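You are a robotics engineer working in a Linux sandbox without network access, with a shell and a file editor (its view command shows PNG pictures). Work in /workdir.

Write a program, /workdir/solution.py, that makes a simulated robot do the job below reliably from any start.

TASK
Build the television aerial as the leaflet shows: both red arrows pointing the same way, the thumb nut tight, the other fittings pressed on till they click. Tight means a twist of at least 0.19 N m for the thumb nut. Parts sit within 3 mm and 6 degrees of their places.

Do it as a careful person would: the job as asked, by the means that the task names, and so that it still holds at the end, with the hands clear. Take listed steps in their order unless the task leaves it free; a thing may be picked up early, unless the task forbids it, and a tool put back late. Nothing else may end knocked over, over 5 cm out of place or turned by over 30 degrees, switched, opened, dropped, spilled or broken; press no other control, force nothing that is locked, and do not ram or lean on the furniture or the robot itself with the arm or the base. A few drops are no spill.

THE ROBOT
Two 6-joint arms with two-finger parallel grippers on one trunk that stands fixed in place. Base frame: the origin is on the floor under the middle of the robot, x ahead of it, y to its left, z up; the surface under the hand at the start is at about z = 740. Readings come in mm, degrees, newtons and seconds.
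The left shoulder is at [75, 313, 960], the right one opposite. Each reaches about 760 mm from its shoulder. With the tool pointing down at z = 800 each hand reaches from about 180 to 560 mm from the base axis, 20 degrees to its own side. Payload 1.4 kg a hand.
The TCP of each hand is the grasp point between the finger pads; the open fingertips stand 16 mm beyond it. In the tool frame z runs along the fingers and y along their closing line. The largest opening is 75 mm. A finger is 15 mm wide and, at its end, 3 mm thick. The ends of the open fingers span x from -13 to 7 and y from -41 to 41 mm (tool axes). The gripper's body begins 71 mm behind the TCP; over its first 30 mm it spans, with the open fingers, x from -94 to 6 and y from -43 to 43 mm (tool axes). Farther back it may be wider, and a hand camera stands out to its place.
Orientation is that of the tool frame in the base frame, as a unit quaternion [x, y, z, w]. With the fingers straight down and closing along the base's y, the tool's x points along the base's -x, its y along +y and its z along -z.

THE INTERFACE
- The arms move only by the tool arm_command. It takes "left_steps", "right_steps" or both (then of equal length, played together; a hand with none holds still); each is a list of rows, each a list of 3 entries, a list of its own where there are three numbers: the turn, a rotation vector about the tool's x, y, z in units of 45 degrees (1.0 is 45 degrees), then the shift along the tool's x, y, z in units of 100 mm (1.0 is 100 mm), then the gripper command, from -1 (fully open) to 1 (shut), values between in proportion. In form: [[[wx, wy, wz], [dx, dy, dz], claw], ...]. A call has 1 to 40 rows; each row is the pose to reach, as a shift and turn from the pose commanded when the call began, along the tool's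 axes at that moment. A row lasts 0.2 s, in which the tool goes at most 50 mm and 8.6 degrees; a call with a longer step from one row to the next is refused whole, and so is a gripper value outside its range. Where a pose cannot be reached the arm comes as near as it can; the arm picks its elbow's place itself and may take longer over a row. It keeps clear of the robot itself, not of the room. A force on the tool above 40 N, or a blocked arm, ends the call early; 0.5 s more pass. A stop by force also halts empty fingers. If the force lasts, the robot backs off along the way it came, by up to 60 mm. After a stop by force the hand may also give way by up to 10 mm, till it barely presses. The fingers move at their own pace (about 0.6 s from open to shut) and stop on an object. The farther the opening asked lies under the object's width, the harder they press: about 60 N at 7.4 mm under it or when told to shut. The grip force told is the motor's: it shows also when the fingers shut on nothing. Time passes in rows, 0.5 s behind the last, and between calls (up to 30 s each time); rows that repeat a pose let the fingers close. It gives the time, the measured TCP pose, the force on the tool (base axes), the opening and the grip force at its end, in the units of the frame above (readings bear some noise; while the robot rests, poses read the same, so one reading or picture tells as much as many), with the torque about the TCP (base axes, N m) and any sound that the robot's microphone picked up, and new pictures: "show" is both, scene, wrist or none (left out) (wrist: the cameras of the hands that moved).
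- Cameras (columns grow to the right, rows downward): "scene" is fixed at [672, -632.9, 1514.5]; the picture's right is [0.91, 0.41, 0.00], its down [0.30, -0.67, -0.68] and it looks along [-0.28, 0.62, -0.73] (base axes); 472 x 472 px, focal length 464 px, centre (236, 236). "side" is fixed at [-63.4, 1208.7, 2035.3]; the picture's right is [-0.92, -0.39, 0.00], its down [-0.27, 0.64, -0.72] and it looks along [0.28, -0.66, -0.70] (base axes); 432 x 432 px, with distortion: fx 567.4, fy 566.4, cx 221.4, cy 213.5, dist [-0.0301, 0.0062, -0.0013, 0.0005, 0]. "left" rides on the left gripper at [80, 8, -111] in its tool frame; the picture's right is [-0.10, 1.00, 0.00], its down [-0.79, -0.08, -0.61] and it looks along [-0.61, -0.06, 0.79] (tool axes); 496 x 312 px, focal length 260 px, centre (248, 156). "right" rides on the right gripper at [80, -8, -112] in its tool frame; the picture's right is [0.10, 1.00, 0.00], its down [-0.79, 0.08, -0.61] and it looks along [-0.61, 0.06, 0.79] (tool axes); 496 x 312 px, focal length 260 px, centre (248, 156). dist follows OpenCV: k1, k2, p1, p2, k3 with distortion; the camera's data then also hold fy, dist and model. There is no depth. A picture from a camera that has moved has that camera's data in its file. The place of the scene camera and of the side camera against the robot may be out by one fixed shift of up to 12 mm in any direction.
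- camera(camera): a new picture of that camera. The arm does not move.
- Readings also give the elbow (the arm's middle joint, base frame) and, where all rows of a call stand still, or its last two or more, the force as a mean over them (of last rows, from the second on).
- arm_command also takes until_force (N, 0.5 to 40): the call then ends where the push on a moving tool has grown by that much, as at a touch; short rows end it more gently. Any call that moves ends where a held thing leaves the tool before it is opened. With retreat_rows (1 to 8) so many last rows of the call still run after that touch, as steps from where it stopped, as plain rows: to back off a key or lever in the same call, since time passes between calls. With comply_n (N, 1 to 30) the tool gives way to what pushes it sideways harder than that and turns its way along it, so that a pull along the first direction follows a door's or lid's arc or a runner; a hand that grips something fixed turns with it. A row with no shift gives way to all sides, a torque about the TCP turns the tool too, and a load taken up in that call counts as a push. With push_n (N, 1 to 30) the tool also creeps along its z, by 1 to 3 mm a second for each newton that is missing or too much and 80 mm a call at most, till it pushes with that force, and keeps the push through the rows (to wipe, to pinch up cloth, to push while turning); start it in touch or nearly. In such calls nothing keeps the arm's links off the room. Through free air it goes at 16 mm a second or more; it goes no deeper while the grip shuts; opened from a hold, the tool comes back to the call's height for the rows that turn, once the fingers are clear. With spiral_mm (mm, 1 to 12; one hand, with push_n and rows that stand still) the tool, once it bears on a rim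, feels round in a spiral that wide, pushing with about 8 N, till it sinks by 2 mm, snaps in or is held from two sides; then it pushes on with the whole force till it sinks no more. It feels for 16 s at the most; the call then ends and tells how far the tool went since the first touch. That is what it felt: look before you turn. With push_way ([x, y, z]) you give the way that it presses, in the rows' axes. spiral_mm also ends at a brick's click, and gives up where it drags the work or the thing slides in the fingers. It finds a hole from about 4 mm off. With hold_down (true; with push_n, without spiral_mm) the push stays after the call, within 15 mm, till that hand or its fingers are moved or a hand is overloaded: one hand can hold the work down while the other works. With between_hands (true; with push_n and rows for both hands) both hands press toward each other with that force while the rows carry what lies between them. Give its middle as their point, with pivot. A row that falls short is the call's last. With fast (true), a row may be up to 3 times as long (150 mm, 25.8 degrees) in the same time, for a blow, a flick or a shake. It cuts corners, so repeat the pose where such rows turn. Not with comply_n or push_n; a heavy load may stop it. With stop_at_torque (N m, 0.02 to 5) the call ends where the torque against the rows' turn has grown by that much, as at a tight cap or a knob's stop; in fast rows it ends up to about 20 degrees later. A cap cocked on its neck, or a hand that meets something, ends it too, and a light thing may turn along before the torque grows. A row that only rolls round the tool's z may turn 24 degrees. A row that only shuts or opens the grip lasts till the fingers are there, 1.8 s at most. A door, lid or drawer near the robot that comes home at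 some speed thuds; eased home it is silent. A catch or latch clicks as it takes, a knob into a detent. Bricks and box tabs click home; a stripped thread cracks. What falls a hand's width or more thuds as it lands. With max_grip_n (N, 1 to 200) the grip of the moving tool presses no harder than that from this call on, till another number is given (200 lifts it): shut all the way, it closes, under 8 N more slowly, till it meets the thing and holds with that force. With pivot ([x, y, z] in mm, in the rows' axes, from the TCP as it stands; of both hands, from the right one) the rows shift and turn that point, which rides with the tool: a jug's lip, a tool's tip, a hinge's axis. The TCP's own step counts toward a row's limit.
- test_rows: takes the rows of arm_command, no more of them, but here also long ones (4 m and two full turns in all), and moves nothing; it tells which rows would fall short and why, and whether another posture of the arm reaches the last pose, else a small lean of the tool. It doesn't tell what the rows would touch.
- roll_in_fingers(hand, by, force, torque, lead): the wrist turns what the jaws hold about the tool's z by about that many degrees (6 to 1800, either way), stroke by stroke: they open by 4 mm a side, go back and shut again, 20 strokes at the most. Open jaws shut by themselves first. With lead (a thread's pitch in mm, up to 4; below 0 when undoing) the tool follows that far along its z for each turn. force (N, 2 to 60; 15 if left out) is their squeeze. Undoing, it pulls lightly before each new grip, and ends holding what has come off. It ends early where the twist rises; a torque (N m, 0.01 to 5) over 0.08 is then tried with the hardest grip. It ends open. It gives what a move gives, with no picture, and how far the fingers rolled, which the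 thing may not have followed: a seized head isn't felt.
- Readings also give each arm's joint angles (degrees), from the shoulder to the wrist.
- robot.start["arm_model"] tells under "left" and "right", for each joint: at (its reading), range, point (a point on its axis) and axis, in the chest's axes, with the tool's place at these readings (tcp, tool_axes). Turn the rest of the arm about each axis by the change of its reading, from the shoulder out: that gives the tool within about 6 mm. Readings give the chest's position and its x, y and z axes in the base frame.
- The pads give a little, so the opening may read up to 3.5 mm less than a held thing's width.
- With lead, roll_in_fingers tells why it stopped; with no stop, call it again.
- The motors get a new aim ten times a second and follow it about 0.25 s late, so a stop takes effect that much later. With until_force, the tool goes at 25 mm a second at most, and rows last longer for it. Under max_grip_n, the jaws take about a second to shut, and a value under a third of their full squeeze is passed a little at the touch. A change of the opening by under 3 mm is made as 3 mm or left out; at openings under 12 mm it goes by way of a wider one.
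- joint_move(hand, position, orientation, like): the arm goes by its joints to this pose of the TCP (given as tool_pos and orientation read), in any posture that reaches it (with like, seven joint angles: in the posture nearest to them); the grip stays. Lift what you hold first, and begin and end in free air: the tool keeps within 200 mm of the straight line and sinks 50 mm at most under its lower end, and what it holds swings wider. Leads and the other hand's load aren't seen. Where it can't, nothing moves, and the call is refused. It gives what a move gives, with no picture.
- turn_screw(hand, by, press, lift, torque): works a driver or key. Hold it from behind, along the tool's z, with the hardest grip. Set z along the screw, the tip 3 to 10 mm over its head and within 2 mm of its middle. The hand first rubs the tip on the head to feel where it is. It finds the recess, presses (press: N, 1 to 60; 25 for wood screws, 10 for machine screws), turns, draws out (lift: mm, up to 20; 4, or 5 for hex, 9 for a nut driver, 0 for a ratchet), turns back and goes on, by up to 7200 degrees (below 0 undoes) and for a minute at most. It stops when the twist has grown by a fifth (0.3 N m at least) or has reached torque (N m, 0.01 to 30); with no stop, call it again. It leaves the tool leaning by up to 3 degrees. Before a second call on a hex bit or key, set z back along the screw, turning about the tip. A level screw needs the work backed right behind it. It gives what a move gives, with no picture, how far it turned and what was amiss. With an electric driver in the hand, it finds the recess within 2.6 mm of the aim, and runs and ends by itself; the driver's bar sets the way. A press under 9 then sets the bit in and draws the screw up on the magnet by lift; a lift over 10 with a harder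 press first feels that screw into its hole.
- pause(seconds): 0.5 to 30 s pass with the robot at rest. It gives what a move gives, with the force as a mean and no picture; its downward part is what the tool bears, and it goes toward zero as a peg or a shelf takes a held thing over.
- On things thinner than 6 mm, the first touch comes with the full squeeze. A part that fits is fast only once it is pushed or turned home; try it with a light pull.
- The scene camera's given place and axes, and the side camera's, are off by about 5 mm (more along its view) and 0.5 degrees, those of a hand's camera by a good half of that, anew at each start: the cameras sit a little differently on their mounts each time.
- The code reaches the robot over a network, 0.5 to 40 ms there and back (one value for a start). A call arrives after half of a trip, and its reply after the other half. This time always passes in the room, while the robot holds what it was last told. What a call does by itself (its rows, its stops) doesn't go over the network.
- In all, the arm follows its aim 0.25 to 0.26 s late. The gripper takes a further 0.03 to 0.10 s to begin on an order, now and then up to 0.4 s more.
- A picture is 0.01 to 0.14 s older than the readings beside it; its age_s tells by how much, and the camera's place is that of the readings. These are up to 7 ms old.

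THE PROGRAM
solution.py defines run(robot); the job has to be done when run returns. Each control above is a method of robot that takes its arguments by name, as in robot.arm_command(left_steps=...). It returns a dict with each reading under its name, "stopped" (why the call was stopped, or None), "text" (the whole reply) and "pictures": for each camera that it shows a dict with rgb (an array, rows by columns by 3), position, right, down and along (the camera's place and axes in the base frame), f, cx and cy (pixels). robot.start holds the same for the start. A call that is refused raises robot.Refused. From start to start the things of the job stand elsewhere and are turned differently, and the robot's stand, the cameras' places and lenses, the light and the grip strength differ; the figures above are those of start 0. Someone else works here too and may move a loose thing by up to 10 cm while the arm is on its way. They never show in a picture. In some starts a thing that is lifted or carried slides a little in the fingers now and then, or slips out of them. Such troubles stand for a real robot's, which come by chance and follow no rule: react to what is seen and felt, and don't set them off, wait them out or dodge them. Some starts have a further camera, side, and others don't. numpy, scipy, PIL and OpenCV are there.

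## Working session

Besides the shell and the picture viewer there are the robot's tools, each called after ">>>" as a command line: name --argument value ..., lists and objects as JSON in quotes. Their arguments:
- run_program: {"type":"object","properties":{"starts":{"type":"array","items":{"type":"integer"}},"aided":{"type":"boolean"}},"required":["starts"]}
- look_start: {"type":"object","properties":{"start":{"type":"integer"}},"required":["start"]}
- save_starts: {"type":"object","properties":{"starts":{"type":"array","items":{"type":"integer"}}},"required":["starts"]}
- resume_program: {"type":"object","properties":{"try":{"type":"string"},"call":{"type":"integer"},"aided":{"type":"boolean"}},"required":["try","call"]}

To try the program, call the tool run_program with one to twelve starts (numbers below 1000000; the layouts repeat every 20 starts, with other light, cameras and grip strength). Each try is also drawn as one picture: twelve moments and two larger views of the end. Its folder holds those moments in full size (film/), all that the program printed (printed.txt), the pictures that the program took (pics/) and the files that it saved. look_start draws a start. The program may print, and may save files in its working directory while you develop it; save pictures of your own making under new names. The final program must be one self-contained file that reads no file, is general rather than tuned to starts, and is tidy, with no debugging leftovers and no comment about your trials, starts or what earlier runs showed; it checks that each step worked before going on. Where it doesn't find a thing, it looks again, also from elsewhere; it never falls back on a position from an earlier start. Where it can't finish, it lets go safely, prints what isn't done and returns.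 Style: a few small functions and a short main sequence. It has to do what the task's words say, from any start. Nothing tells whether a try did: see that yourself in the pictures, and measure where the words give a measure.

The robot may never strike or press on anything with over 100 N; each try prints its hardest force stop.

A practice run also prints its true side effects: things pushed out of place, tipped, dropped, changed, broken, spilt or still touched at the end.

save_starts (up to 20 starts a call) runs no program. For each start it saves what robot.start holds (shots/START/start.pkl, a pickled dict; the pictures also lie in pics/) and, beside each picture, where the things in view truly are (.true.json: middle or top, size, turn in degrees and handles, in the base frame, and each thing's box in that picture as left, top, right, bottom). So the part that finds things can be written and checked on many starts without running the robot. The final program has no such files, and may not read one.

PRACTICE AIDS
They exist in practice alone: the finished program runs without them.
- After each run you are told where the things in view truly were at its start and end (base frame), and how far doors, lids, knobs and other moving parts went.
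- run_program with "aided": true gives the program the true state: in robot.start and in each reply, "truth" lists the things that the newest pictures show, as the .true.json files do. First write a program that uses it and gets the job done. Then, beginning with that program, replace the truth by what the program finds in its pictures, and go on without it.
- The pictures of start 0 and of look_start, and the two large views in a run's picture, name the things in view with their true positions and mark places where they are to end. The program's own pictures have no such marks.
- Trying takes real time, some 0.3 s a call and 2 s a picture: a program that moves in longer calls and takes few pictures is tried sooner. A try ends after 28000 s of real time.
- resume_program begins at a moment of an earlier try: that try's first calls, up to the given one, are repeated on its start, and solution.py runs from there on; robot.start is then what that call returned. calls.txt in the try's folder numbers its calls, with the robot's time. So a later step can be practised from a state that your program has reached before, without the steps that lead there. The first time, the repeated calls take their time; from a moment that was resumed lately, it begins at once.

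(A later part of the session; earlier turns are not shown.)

```bash
cd /workdir; cat src/20_shapes.py src/30_parts.py
```

```text
# ---------------------------------------------------------------- shapes

def rect(a, b, z, x=0, y=0, r=0):
    """The corners of a level rectangle, rounded by r."""
    arc = np.linspace(0, 1, 9 if r > 8 else 4 if r else 1)
    return np.array([[x + i * (a / 2 - r) + r * np.cos(t), y + j * (b / 2 - r) + r * np.sin(t), z]
                     for k, (i, j) in enumerate(((1, 1), (-1, 1), (-1, -1), (1, -1)))
                     for t in (k + arc) * np.pi / 2])


def ring(d, z, x=0, y=0):
    t = np.linspace(0, 2 * np.pi, 32 if d > 12 else 16, endpoint=False)
    return np.c_[x + d / 2 * np.cos(t), y + d / 2 * np.sin(t), z + 0 * t]


def cuboid(low, high):
    (x, y, _), (a, b, _) = np.add(low, high) / 2, np.subtract(high, low)
    return np.r_[rect(a, b, low[2], x, y), rect(a, b, high[2], x, y)]


class Shape:
    """Convex solids, with the edges that a camera can see of them and a box round each."""

    def __init__(self):
        self.solids, self.boxes, self.edges = [], np.zeros((0, 8, 3)), np.zeros((0, 14))

    def loft(self, *rings, skip=(), see=1.0, solid=True):
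        V = np.array(rings, float)
        W, middle = np.roll(V, -1, 1), V.mean((0, 1))
        N = unit(np.cross(W[1:] - V[:-1], V[1:] - W[:-1]))
        N *= np.sign(((V[1:] + W[:-1] - 2 * middle) * N).sum(-1))[..., None]
        caps = []
        for R in (V[0], V[-1]):
            n = unit(np.cross(R - R.mean(0), np.roll(R, -1, 0) - R.mean(0)).sum(0))
            caps.append(n * np.sign(n @ (R[0] - middle)))
        faces = np.r_[N.reshape(-1, 3), caps]
        if solid:
            self.solids.append(np.c_[faces, -(V.reshape(-1, 3) @ faces.T).max(0)])
        self.boxes = np.r_[self.boxes, [cuboid(V.min((0, 1)), V.max((0, 1)))]]
        if see:
            bands = np.concatenate([[0 * N[0] + caps[0]], N, [0 * N[0] + caps[1]]])
            for k in sorted(set(range(len(V))) - set(skip)):
                self.add(V[k], W[k], bands[k], bands[k + 1], see)
            for k in range(len(N)):
                self.add(V[k], V[k + 1], N[k], np.roll(N[k], 1, 0), see)
        return self

    def add(self, a, b, n1, n2, weight, sharp=False):
        self.edges = np.r_[self.edges, np.c_[a, b, n1, n2, ((n1 * n2).sum(1) < .8) | sharp, np.full(len(a), weight)]]

    def mark(self, outline, normal=Z, see=1.0):
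        """An outline that is printed on a face, or a hole in it."""
        R = np.array(outline, float)
        self.add(R, np.roll(R, -1, 0), 0 * R + normal, 0 * R + normal, see, True)
        return self

    def box(self, a, b, z0, z1, x=0, y=0, r=0, **options):
        return self.loft(rect(a, b, z0, x, y, r), rect(a, b, z1, x, y, r), **options)

    def disc(self, d, z0, z1, x=0, y=0, **options):
        return self.loft(ring(d, z0, x, y), ring(d, z1, x, y), **options)

    def bar(self, d, a, b, **options):
        R = apply(aligning(Z, unit(np.subtract(b, a))), ring(d, 0))
        return self.loft(R + a, R + b, **options)


def finger_rings(width, stroke=0):
    for s in (1, -1):
        yield [np.array([[6.8, s * (width / 2 + inner), z], [6.8, s * ((width + stroke) / 2 + outer), z],
                         [far, s * ((width + stroke) / 2 + outer), z], [far, s * (width / 2 + inner), z]])
               for far, inner, outer, z in ((-4.7, -.2, 2.6, 15.8), (-28.4, .8, 7.2, -10.3),
                                            (-57.9, 2.9, 20.95, -43.25), (-94, 3, 26, -58))]


def hand_shape(width):
    """What a hand's camera sees of its own gripper."""
    S = Shape().box(110, max(2 * width + 52, 100) if width < 25 else width + 52, -110, -59, x=-46, see=0)
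    for R in finger_rings(width):
        S.loft(*R[:2], skip=(1,)).loft(*R[1:3], skip=(0, 1)).loft(*R[2:], see=0)
    return S


def hand_bodies(width, stroke=0):
    """Fingers, palm, motor, camera stalk and camera, each by its eight corners in the tool frame.
    The fingers take up all the room that they need to open by `stroke`."""
    half = max(46, (width + stroke) / 2 + 27)
    return np.array([np.r_[a, b] for R in finger_rings(width, stroke) for a, b in zip(R, R[1:])] + [
        cuboid((-95, -half, -92), (9, half, -57)), cuboid((-95, -30, -200), (-14, 30, -92)),
        cuboid((-14, -12, -134), (80, 12, -122)), cuboid((70, -22, -143), (108, 22, -101))])


WRIST = cuboid((-100, -32, -30), (32, 32, 104))
FOREARM = cuboid((-92, -35, 0), (-28, 35, 270))
UPPER_ARM = cuboid((-50, -55, 0), (50, 55, 264))
POST = cuboid((-60, -60, -110), (60, 60, 55))
FAR = 40.0


def as_boxes(bodies):
    """Middles, axes and half sizes of cuboids given by their corners."""
    spans = (bodies[:, [0, 0, 4]] - bodies[:, [1, 3, 0]]) / 2
    return bodies.mean(1), unit(spans).transpose(0, 2, 1), norm(spans)


def separation(bodies, boxes):
    """The least gap between eight-cornered bodies and boxes, up to FAR; negative if they overlap."""
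    middle, axes, half = boxes
    V = (bodies[:, None] - middle[:, None]) @ axes
    rough = np.maximum(V.min(2) - half, -half - V.max(2)).max(-1)
    i, j = np.nonzero(rough < FAR)
    if not len(i):
        return FAR
    V = V[i, j]
    E = V[:, [1, 3, 4, 5, 6, 7]] - V[:, [0, 0, 0, 1, 2, 3]]
    A = np.concatenate([np.cross(E[:, [0, 0, 1, 0, 1]], E[:, [1, 2, 3, 4, 5]]),
                        np.cross(E[:, :, None], np.eye(3)).reshape(-1, 18, 3)], 1)
    size = norm(A)
    D, extent = A @ V.transpose(0, 2, 1), (np.abs(A) * half[j, None]).sum(-1)
    fine = np.where(size > 1e-3, (np.maximum(D.min(2), -D.max(2)) - extent) / (size + 1e-9), -1e3)
    return min(FAR, np.maximum(rough[i, j], fine.max(1)).min())


# ---------------------------------------------------------------- the kit

STUDS = dict(reflector=-178, dipole=-128, red=-82, orange=-46, yellow=46, green=81, blue=116, purple=151, white=186)
ROD_LENGTHS = dict(red=171, orange=161, yellow=151, green=141, blue=131, purple=121, white=111)
ORDER = ('mast', 'knob', 'boom', 'washer', 'nut', 'dipole', 'reflector', 'lid', *ROD_LENGTHS)
SHINY = .2
PAD = np.array([1, 0, 10.])


def foot_shape():
    top = 28.3
    S = Shape().box(200, 120, 1.3, top, r=30).box(204, 123.8, 0, 1.3, r=32).mark(rect(25.2, 16, top))
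    half = [[31.5, 9.4, top], [61.5, 9.4, top], [61.5, 23.7, top]]
    S.mark(half + [[86.5, 0, top]] + [[x, -y, z] for x, y, z in half[::-1]])
    return S.loft(ring(5.7, top, -62, -15), ring(5.7, 38.2, -62, -15), ring(4.1, 39.2, -62, -15))


def boom_shape():
    S = Shape().box(390, 21.9, 1.2, 12, x=3, r=3.5).mark(rect(14.6, 10.7, 12))
    S.box(386, 20, 0, 1.2, x=3, see=0).mark([[18.7, 6.9, 12], [33.7, 0, 12], [18.7, -6.9, 12]])
    for x in STUDS.values():
        S.loft(rect(5.6, 9.5, 12, x), rect(5.6, 9.5, 17.4, x), rect(4, 7.9, 18.4, x))
    return S


def mast_shape():
    return Shape().box(24.4, 15.5, 0, 109.5).box(13.6, 9.7, 109.5, 120).disc(5.5, 120, 133.5, see=.4)


def rod_shape(length):
    S = Shape().box(14, 20, 0, 24).mark(rect(7, 11, 0), -Z, .7)
    seam = rect(14, 20, 7)
    for a, b in zip(seam, np.roll(seam, -1, 0)):
        side = unit((a + b) * [1, 1, 0])[None]
        S.add(a[None], b[None], side, side, .25, True)
    for s in (1, -1):
        S.bar(4.5, (0, 10 * s, 13), (0, length / 2 * s, 13), skip=(0,), see=SHINY)
    return S


def dipole_shape():
    S = Shape().box(35.6, 48, 0, 23.6, solid=False).box(35.6, 48, 0, 15, see=0)
    S.mark(rect(30.1, 42.4, 23.6)).mark(rect(22.2, 33, 16))
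    for s in (1, -1):
        S.box(2.8, 48, 0, 23.6, x=16.4 * s, see=0).box(35.6, 2.8, 0, 23.6, y=22.6 * s, see=0)
        S.disc(5.8, 16, 17.9, y=10.1 * s, skip=(0,)).bar(4.5, (-8, 108 * s, 15), (8, 108 * s, 15), see=0)
        for x in (-11.4, 11.4):
            S.bar(4.5, (x, 24 * s, 15), (x, 102 * s, 15), skip=(0, 1), see=SHINY)
    return S


def reflector_shape():
    S = Shape().box(13.8, 23, 0, 14.5).box(9.4, 14.8, 14.5, 98)
    for z in (12, 34, 56, 78):
        S.bar(3.8, (0, -105.4, z), (0, 105.4, z), skip=(0, 1), see=SHINY)
    for y in (-105.4, 105.4):
        S.bar(3.2, (0, y, 12), (0, y, 78), skip=(0, 1), see=SHINY)
    return S


def lid_shape():
    return Shape().box(35.7, 47.8, 6.2, 13, r=2).box(29, 41, 0, 6.2, see=.3)


def washer_shape():
    return Shape().disc(25, 0, 4.6).mark(ring(6, 4.6))


def nut_shape():
    return Shape().disc(26.1, 4, 14).disc(14, 0, 4, see=0).mark(ring(12, 14)).mark(ring(5.3, 14), see=.5)


def knob_shape():
    return Shape().loft(ring(23.5, 0), ring(23.5, 11.3), ring(21.1, 16), skip=(1,)).mark(ring(6.5, 0), -Z)


def fittings_board_shape():
    S = Shape().box(290, 220, 0, 8).box(39.8, 49.5, 8, 22, -55, 80.3)
    for y in (50, -10, -70):
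        S.box(5, 5, 8, 12.5, -115, y, see=0)
    return S


def rod_board_shape():
    S = Shape().box(290.6, 180.5, 0, 8)
    for x in range(-126, 127, 42):
        S.box(5.6, 9.5, 8, 12.5, x, see=0)
    return S


def cues_of(name):
    """Marks that tell a part's ends apart, as points on the mark, points beside it and the normal of their face."""
    def across(x, *levels):
        return np.array([[x, y, z] for y in np.linspace(-7, 7, 12) for z in levels])

    if name in ROD_LENGTHS:
        hole = (rect(2.5, 6, 0, r=1), np.r_[rect(10.4, 15.4, 0, r=2), rect(10.4, 6, 0)], -Z)
        return [hole] + [(across(7 * s, 7), across(7 * s, 5.5, 8.5), s * X) for s in (1, -1)]
    return dict(knob=[(ring(3, 0), ring(12, 0), -Z)], nut=[(ring(8.6, 14), ring(18, 14), Z)]).get(name, [])


def grips(point, yaw, width, pitches, price=0, short=0):
    """Ways to hold a part by a point: the tool's pose in the part's frame, the width held and a price."""
    return [(pointing(point, yaw, pitch) @ shift(-PAD - short * Z), width, price) for pitch in pitches]


def shallow(z, yaw, width, pitches):
    """Ways to hold a flat part with the fingertips no lower than z."""
    return [way for pitch in pitches for way in grips(
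        (0, 0, z + 5.75 * (np.cos(np.radians(pitch)) + abs(np.sin(np.radians(pitch))))), yaw, width, [pitch], (pitch / width * 5) ** 2)]


def by_the_ends(z, width, pitches):
    """Ways to hold a part that lies on its side by its top and its bottom."""
    return [(shift(0, 0, z) @ turn(X, side) @ grip, *rest)
            for side in (90, -90) for grip, *rest in grips((0, 0, 0), 0, width, pitches, 5, 3.3)]


def ways_to_hold(name):
    across, along, every, upright = 0, 90, range(-170, 181, 10), range(-30, 61, 10)
    if name in ROD_LENGTHS:
        corners = [a * s for a in (0, 15, 30, 39, 48, 57, 66, 114, 123, 132, 141, 150, 165) for s in (1, -1)][1:]
        return (grips((0, 0, 13), along, 14, upright) + grips((0, 0, 13), across, 20, corners, 25, 9.6)
                + by_the_ends(12, 24, (50, 56, 65, 77, 90, 103, 115, 124, 130)))
    return dict(
        boom=shallow(2.7, across, 22, range(-20, 41, 10)) + shallow(2.7, 180, 22, range(-20, 41, 10))
        + [(pointing((0, 0, 10), yaw, 0, lean) @ shift(-PAD), 22, 40) for yaw in (0, 180) for lean in (-7, 7)],
        mast=grips((0, 0, 92), across, 15.6, every) + grips((0, 0, 92), along, 24.6, every)
        + grips((0, 0, 96), across, 15.6, every, 12, 3) + grips((0, 0, 60), across, 15.6, every, 8)
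        + grips((0, 0, 60), along, 24.6, every, 8),
        dipole=grips((0, 0, 11), along, 35.6, upright),
        reflector=grips((0, 0, 82), along, 9.6, upright) + grips((0, 0, 90), across, 15, upright)
        + grips((0, 0, 90), across, 15, every, 20, 2),
        lid=shallow(7, along, 35.7, range(-20, 41, 10)) + shallow(7, across, 47.8, range(-20, 41, 10)),
        washer=shallow(.8, across, 25, (0, -8, 8, 16, 24, 32)),
        nut=grips((0, 0, 10), across, 26.3, range(-10, 31, 10)) + grips((0, 0, 9), across, 26.3, every, 20, 2)
        + by_the_ends(7, 14, [0]),
        knob=shallow(2.3, across, 23.2, range(-30, 41, 10)) + grips((0, 0, 8), across, 23.2, every, 10, 2)
        + by_the_ends(8, 16, [0])).get(name, [])


# Colours as shares of the table's, each with the range of brightness that it is seen in.
GREY, BLACK, WOOD = ((.62, .65, .7), .25, .82), ((.15, .14, .13), 0, .3), ((.65, .48, .34), .2, .75)
PAINT = dict(red=((.81, .26, .23), .1, .8), orange=((.97, .51, .17), .15, .9), yellow=((1.05, .89, .27), .2, 1.2),
             green=((.3, .56, .29), .08, .7), blue=((.33, .45, .79), .12, .9), purple=((.45, .3, .62), .1, .8),
             white=((.94, .94, .93), .35, 1.6))


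class Part:
    """A thing of the kit. Its pose is given in the frame of the arm or part that holds it, if there is one."""

    def __init__(self, name, shape, symmetry, colours, falls=(), body=0, arrow=None, tip=0, home=None):
        self.name, self.shape, self.colours, self.arrow = name, shape, colours, arrow
        self.ways, self.cues, self.tip, self.home = ways_to_hold(name), cues_of(name), tip, home
        self.turns = np.array([turn(Z, a) for a in np.arange(symmetry) * 360 / symmetry])
        self.body = shape.boxes[body]
        self.middle = self.body.mean(0)
        self.rests = [self.resting(M) for M in (np.eye(4), *falls)]
        self.pose = self.holder = self.state = self.last = self.shadow = self.leg = None
        self.fitted, self.sought, self.failures = False, False, []
        self.base, self.seat, self.depth, self.force = None, None, 0, 0

    def resting(self, M):
        """The part turned by M, standing on z = 0 with its middle over the origin."""
        M = M @ shift(-self.middle)
        return shift(0, 0, -apply(M, self.shape.boxes)[..., 2].min()) @ M

    def flipped(self, pose, axis=Y):
        return pose @ shift(self.middle) @ turn(axis, 180) @ shift(-self.middle)

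    def place(self):
        """Where the part belongs, in the frame of the foot."""
        return self.base.place() @ self.seat if self.base else np.eye(4)

    def lineage(self):
        return [self] + (self.holder.lineage() if isinstance(self.holder, Part) else [self.holder] if self.holder else [])


def make_kit():
    SIDEWAYS, FORWARD, OVER = turn(X, 90), turn(Y, 90), turn(X, 180)
    parts = [
        Part('foot', foot_shape(), 1, [GREY, PAINT['red']], arrow=(58, 0, 28.4)),
        Part('fittings board', fittings_board_shape(), 1, [WOOD]),
        Part('rod board', rod_board_shape(), 2, [WOOD]),
        Part('boom', boom_shape(), 1, [GREY, PAINT['red']], (SIDEWAYS, inv(SIDEWAYS), OVER), arrow=(23.7, 0, 12.1)),
        Part('dipole', dipole_shape(), 2, [BLACK, PAINT['green']], (OVER, FORWARD), home=shift(40, 0, 8)),
        Part('mast', mast_shape(), 2, [BLACK], (SIDEWAYS, FORWARD), home=shift(-55, 80.3, 8) @ turn(Z, 90)),
        Part('reflector', reflector_shape(), 2, [BLACK], (FORWARD,), body=1, home=shift(120, 0, 8)),
        Part('knob', knob_shape(), 24, [((.25, .56, .58), .1, .9)], (SIDEWAYS, OVER), tip=20),
        Part('lid', lid_shape(), 2, [((.43, .44, .48), .1, .62)], (OVER,)),
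        Part('nut', nut_shape(), 24, [((.28, .28, .29), 0, .45), PAINT['yellow']], (OVER, SIDEWAYS), tip=20),
        Part('washer', washer_shape(), 24, [((.86, .88, .91), .4, 3)])]
    parts += [Part(name, rod_shape(length), 2, [PAINT[name]], (FORWARD, OVER), tip=15)
              for name, length in ROD_LENGTHS.items()]
    kit = {part.name: part for part in parts}
    places = [('mast', 'foot', (0, 0, 8.3), 20, 28), ('knob', 'foot', (-62, -15, 28.5), 10.5, 24),
              ('boom', 'mast', (0, 0, 109.5), 11, 0), ('washer', 'boom', (0, 0, 12), 11.3, 0), ('nut', 'boom', (0, 0, 16.6), 7.4, 0),
              ('lid', 'dipole', (0, 0, 17.4), 6.2, 24)] + [(name, 'boom', (x, 0, 12), 6.4, 24) for name, x in STUDS.items()]
    for name, base, seat, depth, force in places:
        kit[name].base, kit[name].seat, kit[name].depth, kit[name].force = kit[base], shift(seat), depth, force
    return kit
```

```bash
cd /workdir; cat src/40_view.py src/60_world.py
```

```text
# ---------------------------------------------------------------- pictures

def hidden(solids, eye, points, grow):
    """Which points lie behind one of the solids, each grown by a margin."""
    out = np.zeros(len(points), bool)
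    for S in solids:
        a, b = S[:, :3] @ eye + S[:, 3] - grow, points @ S[:, :3].T + S[:, 3] - grow
        k = np.flatnonzero(~((a > 0) & (b > 0)).any(1))
        if len(k):
            t = a / (a - b[k] + 1e-12)
            out[k] |= np.where(a > 0, t, 0).max(1) < np.where(b[k] > 0, t, 1).min(1)
    return out


def contrast(change):
    """The strength of a change of colour; hue counts for more than brightness."""
    grey = change.mean(-1)
    return np.sqrt(grey ** 2 + 2 * ((change - grey[..., None]) ** 2).mean(-1))


def chroma(colours):
    light = colours.mean(-1, keepdims=True)
    return (colours - light) / (light + .04), light[..., 0]


def likeness(pixels, colours):
    """How near each pixel comes to one of some colours."""
    (hue, light), best = chroma(pixels), 0
    for colour, darkest, lightest in colours:
        own = chroma(np.array(colour, 'f4'))[0]
        share = np.clip(hue @ own / (own @ own + 1e-6), .7, 1.35)
        off = norm(hue - share[..., None] * own) / (.025 + .09 * norm(own) + .02 / (light + .01))
        lit = np.clip((light - darkest) / .08 + .5 + (darkest == 0), 0, 1) * np.clip((lightest - light) / .1 + .5, 0, 1)
        best = np.maximum(best, np.exp(-.5 * off ** 2) * lit)
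    return best.astype('f4')


class View:
    """One picture of a hand's camera. Poses named C are given in the camera's frame."""

    def __init__(self, picture):
        self.rgb = picture['rgb']
        self.image = cv2.GaussianBlur(self.rgb.astype('f4'), (0, 0), .6)
        self.f, self.centre = picture['f'], np.array([picture['cx'], picture['cy']]) - .5
        self.size = np.array(self.rgb.shape[1::-1])
        self.screens, self.slope_maps = [], None

    def pixels(self, Q):
        return self.centre + self.f * Q[..., :2] / np.maximum(Q[..., 2:], 1)

    def rays(self, uv):
        return np.concatenate([(uv - self.centre) / self.f, np.ones_like(uv[..., :1])], -1)

    def colours(self, uv):
        return cv2.remap(self.image, uv.astype('f4'), None, cv2.INTER_LINEAR, borderMode=cv2.BORDER_REPLICATE)

    def in_sight(self, shape, C, points, clear=None):
        Q = apply(C, points)
        uv = self.pixels(Q)
        ok = (Q[:, 2] > 20) & (uv > 3).all(1) & (uv < self.size - 4).all(1)
        ok[ok] = ~hidden(shape.solids, inv(C)[:3, 3], points[ok], -.15)
        for other, back, grow, low, high in self.screens:
            k = ok & (uv > low).all(1) & (uv < high).all(1)
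            if other is not shape and other is not clear and k.any():
                ok[k] = ~hidden(other.solids, back[:3, 3], apply(back, Q[k]), grow)
        return ok

    def screen(self, shape, C, grow):
        """Notes a shape as one that may hide others."""
        Q = apply(C, shape.boxes.reshape(-1, 3))
        low, high = self.pixels(Q).min(0) - 8, self.pixels(Q).max(0) + 8
        if (low < self.size).all() and (high > 0).all() and Q[:, 2].max() > 0:
            self.screens.append((shape, inv(C), grow, low, high))

    def outline(self, shape, C, pitch=3.0):
        """Points along the visible edges of a shape, the edges' normals in the picture, and their weights."""
        E = shape.edges
        sight = inv(C)[:3, 3] - (E[:, :3] + E[:, 3:6]) / 2
        f1, f2 = (unit(sight) * E[:, 6:9]).sum(1), (unit(sight) * E[:, 9:12]).sum(1)
        k = np.flatnonzero(np.where(E[:, 12] > 0, np.maximum(f1, f2) > .03, (f1 > 0) != (f2 > 0)))
        length = norm(E[k, 3:6] - E[k, :3]) * self.f / np.maximum(norm(sight[k]), 100)
        ends = np.cumsum(length)
        at = np.arange(pitch / 2, ends[-1] if len(k) else 0, pitch)
        j = np.searchsorted(ends, at)
        rim = np.minimum(1.2 / length[j], .5)
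        t, along = np.clip(1 - (ends[j] - at) / length[j], rim, 1 - rim), E[k[j], 3:6] - E[k[j], :3]
        points = E[k[j], :3] + t[:, None] * along
        Q = apply(C, points)
        tangent = self.pixels(Q + unit(along) @ C[:3, :3].T) - self.pixels(Q)
        ok = norm(tangent) * Q[:, 2] / self.f > .25
        ok[ok] = self.in_sight(shape, C, points[ok])
        return points[ok], unit(tangent[ok])[:, ::-1] * [1, -1], E[k[j][ok], 13]

    def edges(self, uv, normals, span):
        """Offsets and weights of the edges in the picture along each normal."""
        o, tangents = np.arange(-span - 1, span + 1.01, .5), normals[:, ::-1] * [1, -1]
        line = sum(self.colours(uv[:, None] + normals[:, None] * o[:, None] + k * tangents[:, None])
                   for k in (-1.2, 0, 1.2)) / 3
        G = contrast(line[:, 2:] - line[:, :-2]) / (1.2 + line[:, 1:-1].mean(-1) / 80)
        a, b, c = G[:, :-2], G[:, 1:-1], G[:, 2:]
        offsets = o[2:-2] + .25 * np.clip((a - c) / np.minimum(a - 2 * b + c, -1e-6), -1, 1)
        weights = b ** 3 / (b ** 3 + 1.6 ** 3) * (.6 + .4 * b / (b.max(1, keepdims=True) + 1e-6))
        return offsets, weights * ((b > a) & (b >= c))

    def jacobian(self, C, points, normals):
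        Q = apply(C, points)
        g = np.c_[normals, -(normals * Q[:, :2]).sum(1) / Q[:, 2]] * self.f / Q[:, 2:] @ C[:3, :3]
        return np.c_[g, np.cross(points, g)]

    def fit(self, shape, C0, prior, spans=(6, 3, 2), start=None):
        """Draws a shape onto the picture's edges. Gives its pose, the information gained,
        the share of its outline that lies on an edge, and the number of points used."""
        C = C0 if start is None else start
        for span in spans:
            points, normals, trust = self.outline(shape, C)
            if len(points) < 8:
                return C0, np.zeros((6, 6)), 0, len(points)
            uv = self.pixels(apply(C, points))
            offsets, weights = self.edges(uv, normals, span + 1)
            for sigma in span * np.array([.5, .35, .25, .25]):
                d = offsets - ((self.pixels(apply(C, points)) - uv) * normals).sum(1)[:, None]
                w = weights * np.exp(-.5 * (d / sigma) ** 2)
                J = self.jacobian(C, points, normals)
                share = trust ** 2 / (w.sum(1) + .15) / (2 * sigma ** 2)
                H = J.T @ (J * (share * w.sum(1))[:, None])
                C = C @ step(np.linalg.solve(H + prior, J.T @ (share * (w * d).sum(1)) - prior @ gap(C0, C)))
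        return C, H, np.average((weights * np.exp(-.5 * (d / .7) ** 2)).max(1), weights=trust ** .5), (trust ** .5).sum()

    def slopes(self):
        """For twelve directions, how clearly an edge runs across that direction at each pixel."""
        if self.slope_maps is None:
            gx, gy = (cv2.Sobel(self.image, cv2.CV_32F, *d) / 4 / (1.2 + self.image.mean(-1, keepdims=True) / 80)
                      for d in ((1, 0), (0, 1)))
            size = np.hypot(contrast(gx), contrast(gy)) + .1
            maps = (contrast(gx * np.float32(np.cos(a)) + gy * np.float32(np.sin(a))) for a in np.arange(12) * np.pi / 12)
            self.slope_maps = np.array([np.pad(cv2.GaussianBlur(255 * G ** 2 / (G ** 2 + 9) * (G / size) ** 6, (0, 0), 1.2),
                                               60, constant_values=25).astype('u1') for G in maps])
        return self.slope_maps

    def slide(self, shape, C, radius):
        """Slides a shape's outline over the picture by up to `radius` pixels; gives the best score and pose."""
        points, normals, trust = self.outline(shape, C, 4.0)
        trust = np.float32(trust ** .5)
        if len(points) < 8:
            return 0, C
        uv, radius, maps = self.pixels(apply(C, points)), int(min(radius, 59)), self.slopes()
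        ways = np.rint(np.arctan2(normals[:, 1], normals[:, 0]) / np.pi * 12).astype(int) % 12
        score = sum(t * maps[k, v - radius:v + radius + 1, u - radius:u + radius + 1]
                    for t, k, (u, v) in zip(trust, ways, np.rint(uv).astype(int) + 60)) / trust.sum() / 255
        best = np.array(np.unravel_index(score.argmax(), score.shape))[::-1] - radius
        return score.max(), aligning(self.rays(uv.mean(0)), self.rays(uv.mean(0) + best)) @ C

    def marked(self, shape, C, inner, outer, normal):
        """Log odds that the picture has a mark at some points of a face, and not beside them."""
        sight = inv(C)[:3, 3] - inner.mean(0)
        if unit(sight) @ normal < .3 or self.in_sight(shape, C, np.r_[inner, outer]).mean() < .8:
            return 0
        slack = np.linspace(-1.2, 1.2, 7)[:, None, None] * (Z - normal[2] * normal)
        a, b, c = (np.median(self.colours(self.pixels(apply(C, points + slack))), 1) for points in (inner, outer[::2], outer[1::2]))
        strength = (np.minimum(contrast(a - b), contrast(a - c)) * (((a - b) * (a - c)).sum(1) > 0) / (b.mean(-1) + 15)).max()
        return np.clip(np.log(strength / (.05 if normal[2] else .015) + 1e-6), -1, 1) * min(1, 200 / norm(sight)) ** 2

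    def white(self):
        """The colour of the table, as the brightest grey that fills much of the picture."""
        colours = self.image[:self.size[1] // 2].reshape(-1, 3)
        colours = colours[np.ptp(colours, axis=1) < .25 * colours.max(1)]
        order = np.argsort(colours.sum(1))
        return np.median(colours[order[int(.7 * len(order)):int(.95 * len(order))]], 0)

    def corners(self):
        """How much each pixel has edges of two directions about it."""
        maps = np.array([cv2.GaussianBlur(M / np.float32(255), (0, 0), 4) for M in self.slopes()[:, 60:-60, 60:-60]])
        return np.sqrt((maps[:6] * maps[6:]).max(0))

    def uncovered(self):
        """The pixels in which nothing known stands before the table."""
        rays = self.rays(np.stack(np.meshgrid(*(np.arange(1.5, n, 4) for n in self.size)), -1))
        drop = np.minimum(rays @ self.camera[2, :3], -.05)
        Q = rays * ((BOARD + 1 - self.camera[2, 3]) / drop)[..., None]
        mask = self.in_sight(Shape(), np.eye(4), Q.reshape(-1, 3)).reshape(drop.shape).astype('f4')
        return cv2.erode(cv2.resize(mask, tuple(self.size), interpolation=cv2.INTER_NEAREST), np.ones((3, 3)))


# ---------------------------------------------------------------- where things are

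PLAY = .13
BEAM = Shape().box(400, 880, 780, 852, x=-47, see=0)
TRUNK = as_boxes(np.array([cuboid((-100, -448, 775), (162, 448, 859)), cuboid((-100, -85, 850), (110, 85, 1500))]))
BENCH = Shape().box(1000, 2400, TABLE - 50, TABLE, x=600, see=0)


class World:
    """A Kalman filter over the arms' joint errors, the cameras' mounts and the poses of the parts."""

    def __init__(self, robot):
        self.robot, self.parts, self.area, self.fence = robot, make_kit(), None, np.zeros((0, 8, 3))
        self.arms = [Arm(robot, hand, 33 * k) for k, hand in enumerate(SIDE)]
        for k, part in enumerate(self.parts.values()):
            part.state = 66 + 6 * k
        self.P = np.zeros((66 + 6 * len(self.parts),) * 2)
        for arm in self.arms:
            k = slice(arm.state, arm.state + 33)
            self.P[k, k] = np.diag(np.r_[[PLAY] * 6, 1, 1, 1, 3, 3, 3.5, .4 * SAG + .02, [.25] * 6, [15] * 3,
                                         3, 3, 4, np.radians([.3] * 3)] ** 2)
            usual = inverse(arm.hand, pointing((350, 250 * SIDE[arm.hand], 820)))
            self.correct(self.swing(arm, usual, arm.frames(usual)[6])[:3], np.eye(3) / 5 ** 2, np.zeros(3))

    def reset(self, k, covariance):
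        self.P[k:k + 6] = self.P[:, k:k + 6] = 0
        self.P[k:k + 6, k:k + 6] = covariance

    def loosen(self, part, covariance):
        self.P[part.state:part.state + 6, part.state:part.state + 6] += covariance

    def put(self, part, pose, covariance, holder=None):
        part.pose, part.holder = pose, holder
        self.reset(part.state, covariance)

    def known(self):
        return [part for part in self.parts.values()
                if all(link.pose is not None for link in part.lineage() if isinstance(link, Part))]

    def where(self, thing):
        if isinstance(thing, Arm):
            return thing.tool
        return self.where(thing.holder) @ thing.pose if thing.holder else thing.pose

    def middle(self, part):
        return apply(self.where(part), part.middle)

    def forget(self, part):
        """Strikes a part off the map. The hands still keep out of the room that it may have been moved to."""
        if part.pose is not None:
            corners = self.boxes(self.group(part)).reshape(-1, 3)
            part.last = self.middle(part)
            part.shadow = None if part.holder else cuboid(corners.min(0) - (90, 90, 0), corners.max(0) + (90, 90, 0))
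        part.pose = part.holder = None

    def group(self, root):
        """The parts that move with a part or an arm."""
        return [part for part in self.known() if root in part.lineage()]

    def ground(self, points):
        """The height of what a thing would lie on: the table, a board or the foot."""
        z = np.full(np.shape(points)[:-1], TABLE)
        for part in self.known():
            if part.seat is None and not part.holder:
                inside = (np.abs(apply(inv(part.pose), points))[..., :2] < part.body.max(0)[:2]).all(-1)
                z = np.where(inside, TABLE + part.body[:, 2].max(), z)
        return z

    def boxes(self, parts, back=np.eye(4)):
        return np.concatenate([np.zeros((0, 8, 3))] + [apply(back @ self.where(part), part.shape.boxes) for part in parts])

    def swing(self, arm, read, pose):
        """How a pose that rides on a hand changes with the state."""
        J, back = np.zeros((6, len(self.P))), inv(pose)
        joints = np.transpose([adjoint(back @ F)[:, 3 + a] for F, a in zip(arm.frames(read + arm.error(read)), JOINT_AXES)])
        J[:, arm.state:arm.state + 24] = np.radians(np.tile(joints, 4)) * arm.causes(read).ravel()
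        J[:3, arm.state + 24:arm.state + 27] = back[:3, :3]
        return J

    def sensitivity(self, view, part):
        """How a part's pose, as a camera saw it, changes with the state."""
        pose, k = self.where(part), view.arm.state
        J = -self.swing(view.arm, view.read, pose)
        J[:, k + 27:k + 33] = -adjoint(inv(pose) @ view.camera)
        for link in part.lineage():
            if isinstance(link, Arm):
                J += self.swing(link, link.read, pose)
            else:
                J[:, link.state:link.state + 6] = adjoint(inv(pose) @ self.where(link))
        return J

    def correct(self, J, H, g):
        """Takes in a measurement given by its information H and its pull g."""
        K = self.P @ J.T @ np.linalg.inv(np.eye(len(H)) + H @ J @ self.P @ J.T)
        self.P -= K @ H @ J @ self.P
        self.P = (self.P + self.P.T) / 2
        d = K @ g
        for arm in self.arms:
            errors, origin, mount = np.split(d[arm.state:arm.state + 33], [24, 27])
            arm.errors, arm.origin = arm.errors + errors.reshape(4, 6), arm.origin + origin
            arm.mount = arm.mount @ step(mount)
        for part in self.known():
            part.pose = part.pose @ step(d[part.state:part.state + 6])

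    def touch(self, part, excess):
        """Takes in that a held part stands lower over its base than thought, by `excess`."""
        pose, J = self.where(part), np.zeros((6, len(self.P)))
        for sign, start in ((1, part), (-1, part.base)):
            for link in start.lineage():
                if isinstance(link, Arm):
                    J += self.swing(link, link.read, pose)
                else:
                    J[:, link.state:link.state + 6] = sign * adjoint(inv(pose) @ self.where(link))
        self.correct(J[2:3], np.eye(1) / .5 ** 2, np.array([-np.clip(excess, -2.5, 2.5) / .5 ** 2]))

    def age(self, arm):
        """An arm's play changes as it travels."""
        keep, k = np.exp(-arm.travel / 40), slice(arm.state, arm.state + 6)
        arm.errors[0], arm.travel = arm.errors[0] * keep, 0.0
        self.P[k] *= keep
        self.P[:, k] *= keep
        self.P[k, k] += np.eye(6) * PLAY ** 2 * (1 - keep ** 2)

    def obstacles(self, arm, without=(), now=False):
        """What an arm has to keep clear of, with the other arm at rest or where it is now."""
        bodies = [BENCH.boxes, BEAM.boxes, self.fence]
        bodies += [[part.shadow] for part in self.parts.values() if part.sought and part.pose is None and part.shadow is not None]
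        for other in self.arms:
            if other is not arm:
                hand = np.array([cuboid(B.min(0), B.max(0)) for B in self.hand(other)])
                bodies.append(self.bodies(other, other.q if now else rest(other.hand), hand))
        loose = [part for part in self.known() if part not in without and part.holder not in self.arms]
        return as_boxes(np.concatenate(bodies + [self.boxes(loose)]))

    def bodies(self, arm, q, hand=None):
        frames = arm.frames(q)
        hand = self.hand(arm) if hand is None else hand
        return np.r_[apply(frames[6], hand), [apply(frames[3], WRIST), apply(frames[2], FOREARM)]]

    def room(self, arm, q, hand, boxes):
        """The least gap between an arm in a posture and the things round it, the robot itself included."""
        F = chain(arm.hand, q - arm.error(q))
        own = as_boxes(np.array([apply(F[0], POST), apply(F[1], UPPER_ARM)]))
        own = [np.concatenate(pair) for pair in zip(own, TRUNK)]
        return min(separation(self.bodies(arm, q, hand), boxes), 3 * separation(apply(F[6], hand[:10]), own) + 6)

    def hand(self, arm):
        return np.r_[hand_bodies(arm.width), self.boxes(self.group(arm), inv(arm.tool))]

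    # ------------------------------------------------------------ seeing

    def picture(self, arm):
        pictures = arm.reply.pop('pictures', None) or {}
        if arm.hand not in pictures:
            pictures = self.robot.camera(camera=arm.hand)['pictures']
        view = View(pictures[arm.hand])
        view.arm, view.read, view.hand = arm, arm.read, hand_shape(arm.width)
        for each in self.arms:
            self.age(each)
        arm.view = view
        return self.refresh(view)

    def recall(self, view):
        """Goes back to an earlier picture, when the arm's play was another."""
        if view is not view.arm.view:
            view.arm.view, view.arm.travel = view, np.inf
            self.age(view.arm)
        return self.refresh(view)

    def snapshot(self):
        return (self.P.copy(), [(arm.errors.copy(), arm.origin, arm.mount, arm.view) for arm in self.arms],
                [(part.pose, part.holder) for part in self.parts.values()])

    def go_back(self, snapshot):
        self.P = snapshot[0].copy()
        for arm, (errors, *others) in zip(self.arms, snapshot[1]):
            arm.errors, arm.origin, arm.mount, arm.view = errors.copy(), *others
        for part, (pose, holder) in zip(self.parts.values(), snapshot[2]):
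            part.pose, part.holder = pose, holder

    def refresh(self, view):
        """Works out anew where the camera is and what stands in its way."""
        arm = view.arm
        view.camera = arm.tool_at(view.read) @ arm.mount
        view.screens, back = [], inv(view.camera)
        view.screen(view.hand, inv(arm.mount), 1.2)
        view.screen(BEAM, back, 4)
        for part in self.known():
            view.screen(part.shape, back @ self.where(part), .5 if part.seat is not None else -1.5)
        return view

    def measure(self, view, shape, C0, J, slack=1.0):
        """Fits a shape that is expected at C0. Gives the fit's quality, its size and its correction."""
        S = J @ self.P @ J.T * slack ** 2 + spread(.15, .15, .15, .1, .1, .1)
        points, normals, _ = view.outline(shape, C0)
        if len(points) < 12:
            return 0, 0, None
        G = view.jacobian(C0, points, normals)
        doubt, start = np.sqrt(((G @ S) * G).sum(1).mean()), C0
        if doubt > 2:
            axis, rolls = unit(apply(C0, points).mean(0)), np.arange(-8, 9, 2) if doubt > 6 else [0]
            start = max((view.slide(shape, turn(axis, roll) @ C0, 3 * doubt) for roll in rolls), key=lambda s: s[0])[1]
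        prior = np.linalg.inv(S * 2)
        C, H, quality, n = view.fit(shape, C0, prior, (7, 4, 3, 2) if doubt > 2 else (4, 2.5, 2), start)
        sight = points.mean(0) - inv(C)[:3, 3]
        width = view.pixels(apply(C, points)).std(0).mean()
        blur = spread(.15, .15, .2 + .3 * norm(sight) / width, .15, .15, .15, about=shift(points.mean(0)) @ aligning(Z, unit(sight)))
        floor = np.linalg.inv(np.eye(6) + H @ blur)
        return quality, n, (J, floor @ H, floor @ (H + prior) @ gap(C0, C))

    def track(self, view, part, least=.5, slack=1.0):
        """Corrects the state by what a picture shows of a part. Gives the share of its outline
        that was found, and the number of points looked for."""
        self.recall(view)
        quality, n, correction = self.measure(view, part.shape, inv(view.camera) @ self.where(part),
                                              self.sensitivity(view, part), slack)
        if n < 12:
            return 0, 0
        if quality > least:
            self.correct(*correction)
            self.refresh(view)
        return quality, n

    def right_way_round(self, view, part):
        """Log odds from a picture that a part lies as it is thought to, and not with its ends swapped."""
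        C = inv(self.refresh(view).camera) @ self.where(part)
        return sum(view.marked(part.shape, C, *cue) - view.marked(part.shape, part.flipped(C), *cue) for cue in part.cues)

    def find_mount(self, view):
        """The fingers in the picture tell how the camera sits on the hand."""
        arm, J = view.arm, np.zeros((6, len(self.P)))
        J[:, arm.state + 27:arm.state + 33] = -adjoint(arm.mount)
        prior = np.linalg.inv(J @ self.P @ J.T * 2 + spread(.2, .2, .2, .1, .1, .1))
        screens, view.screens = view.screens, []
        C, H, quality, n = view.fit(view.hand, inv(arm.mount), prior, (12, 8, 5, 3, 2))
        if quality > .4:
            floor = np.linalg.inv(np.eye(6) + H @ spread(.3, .3, .3, .15, .15, .15))
            self.correct(J, floor @ H, floor @ (H + prior) @ gap(inv(arm.mount), C))
        self.refresh(view)
        return quality
```

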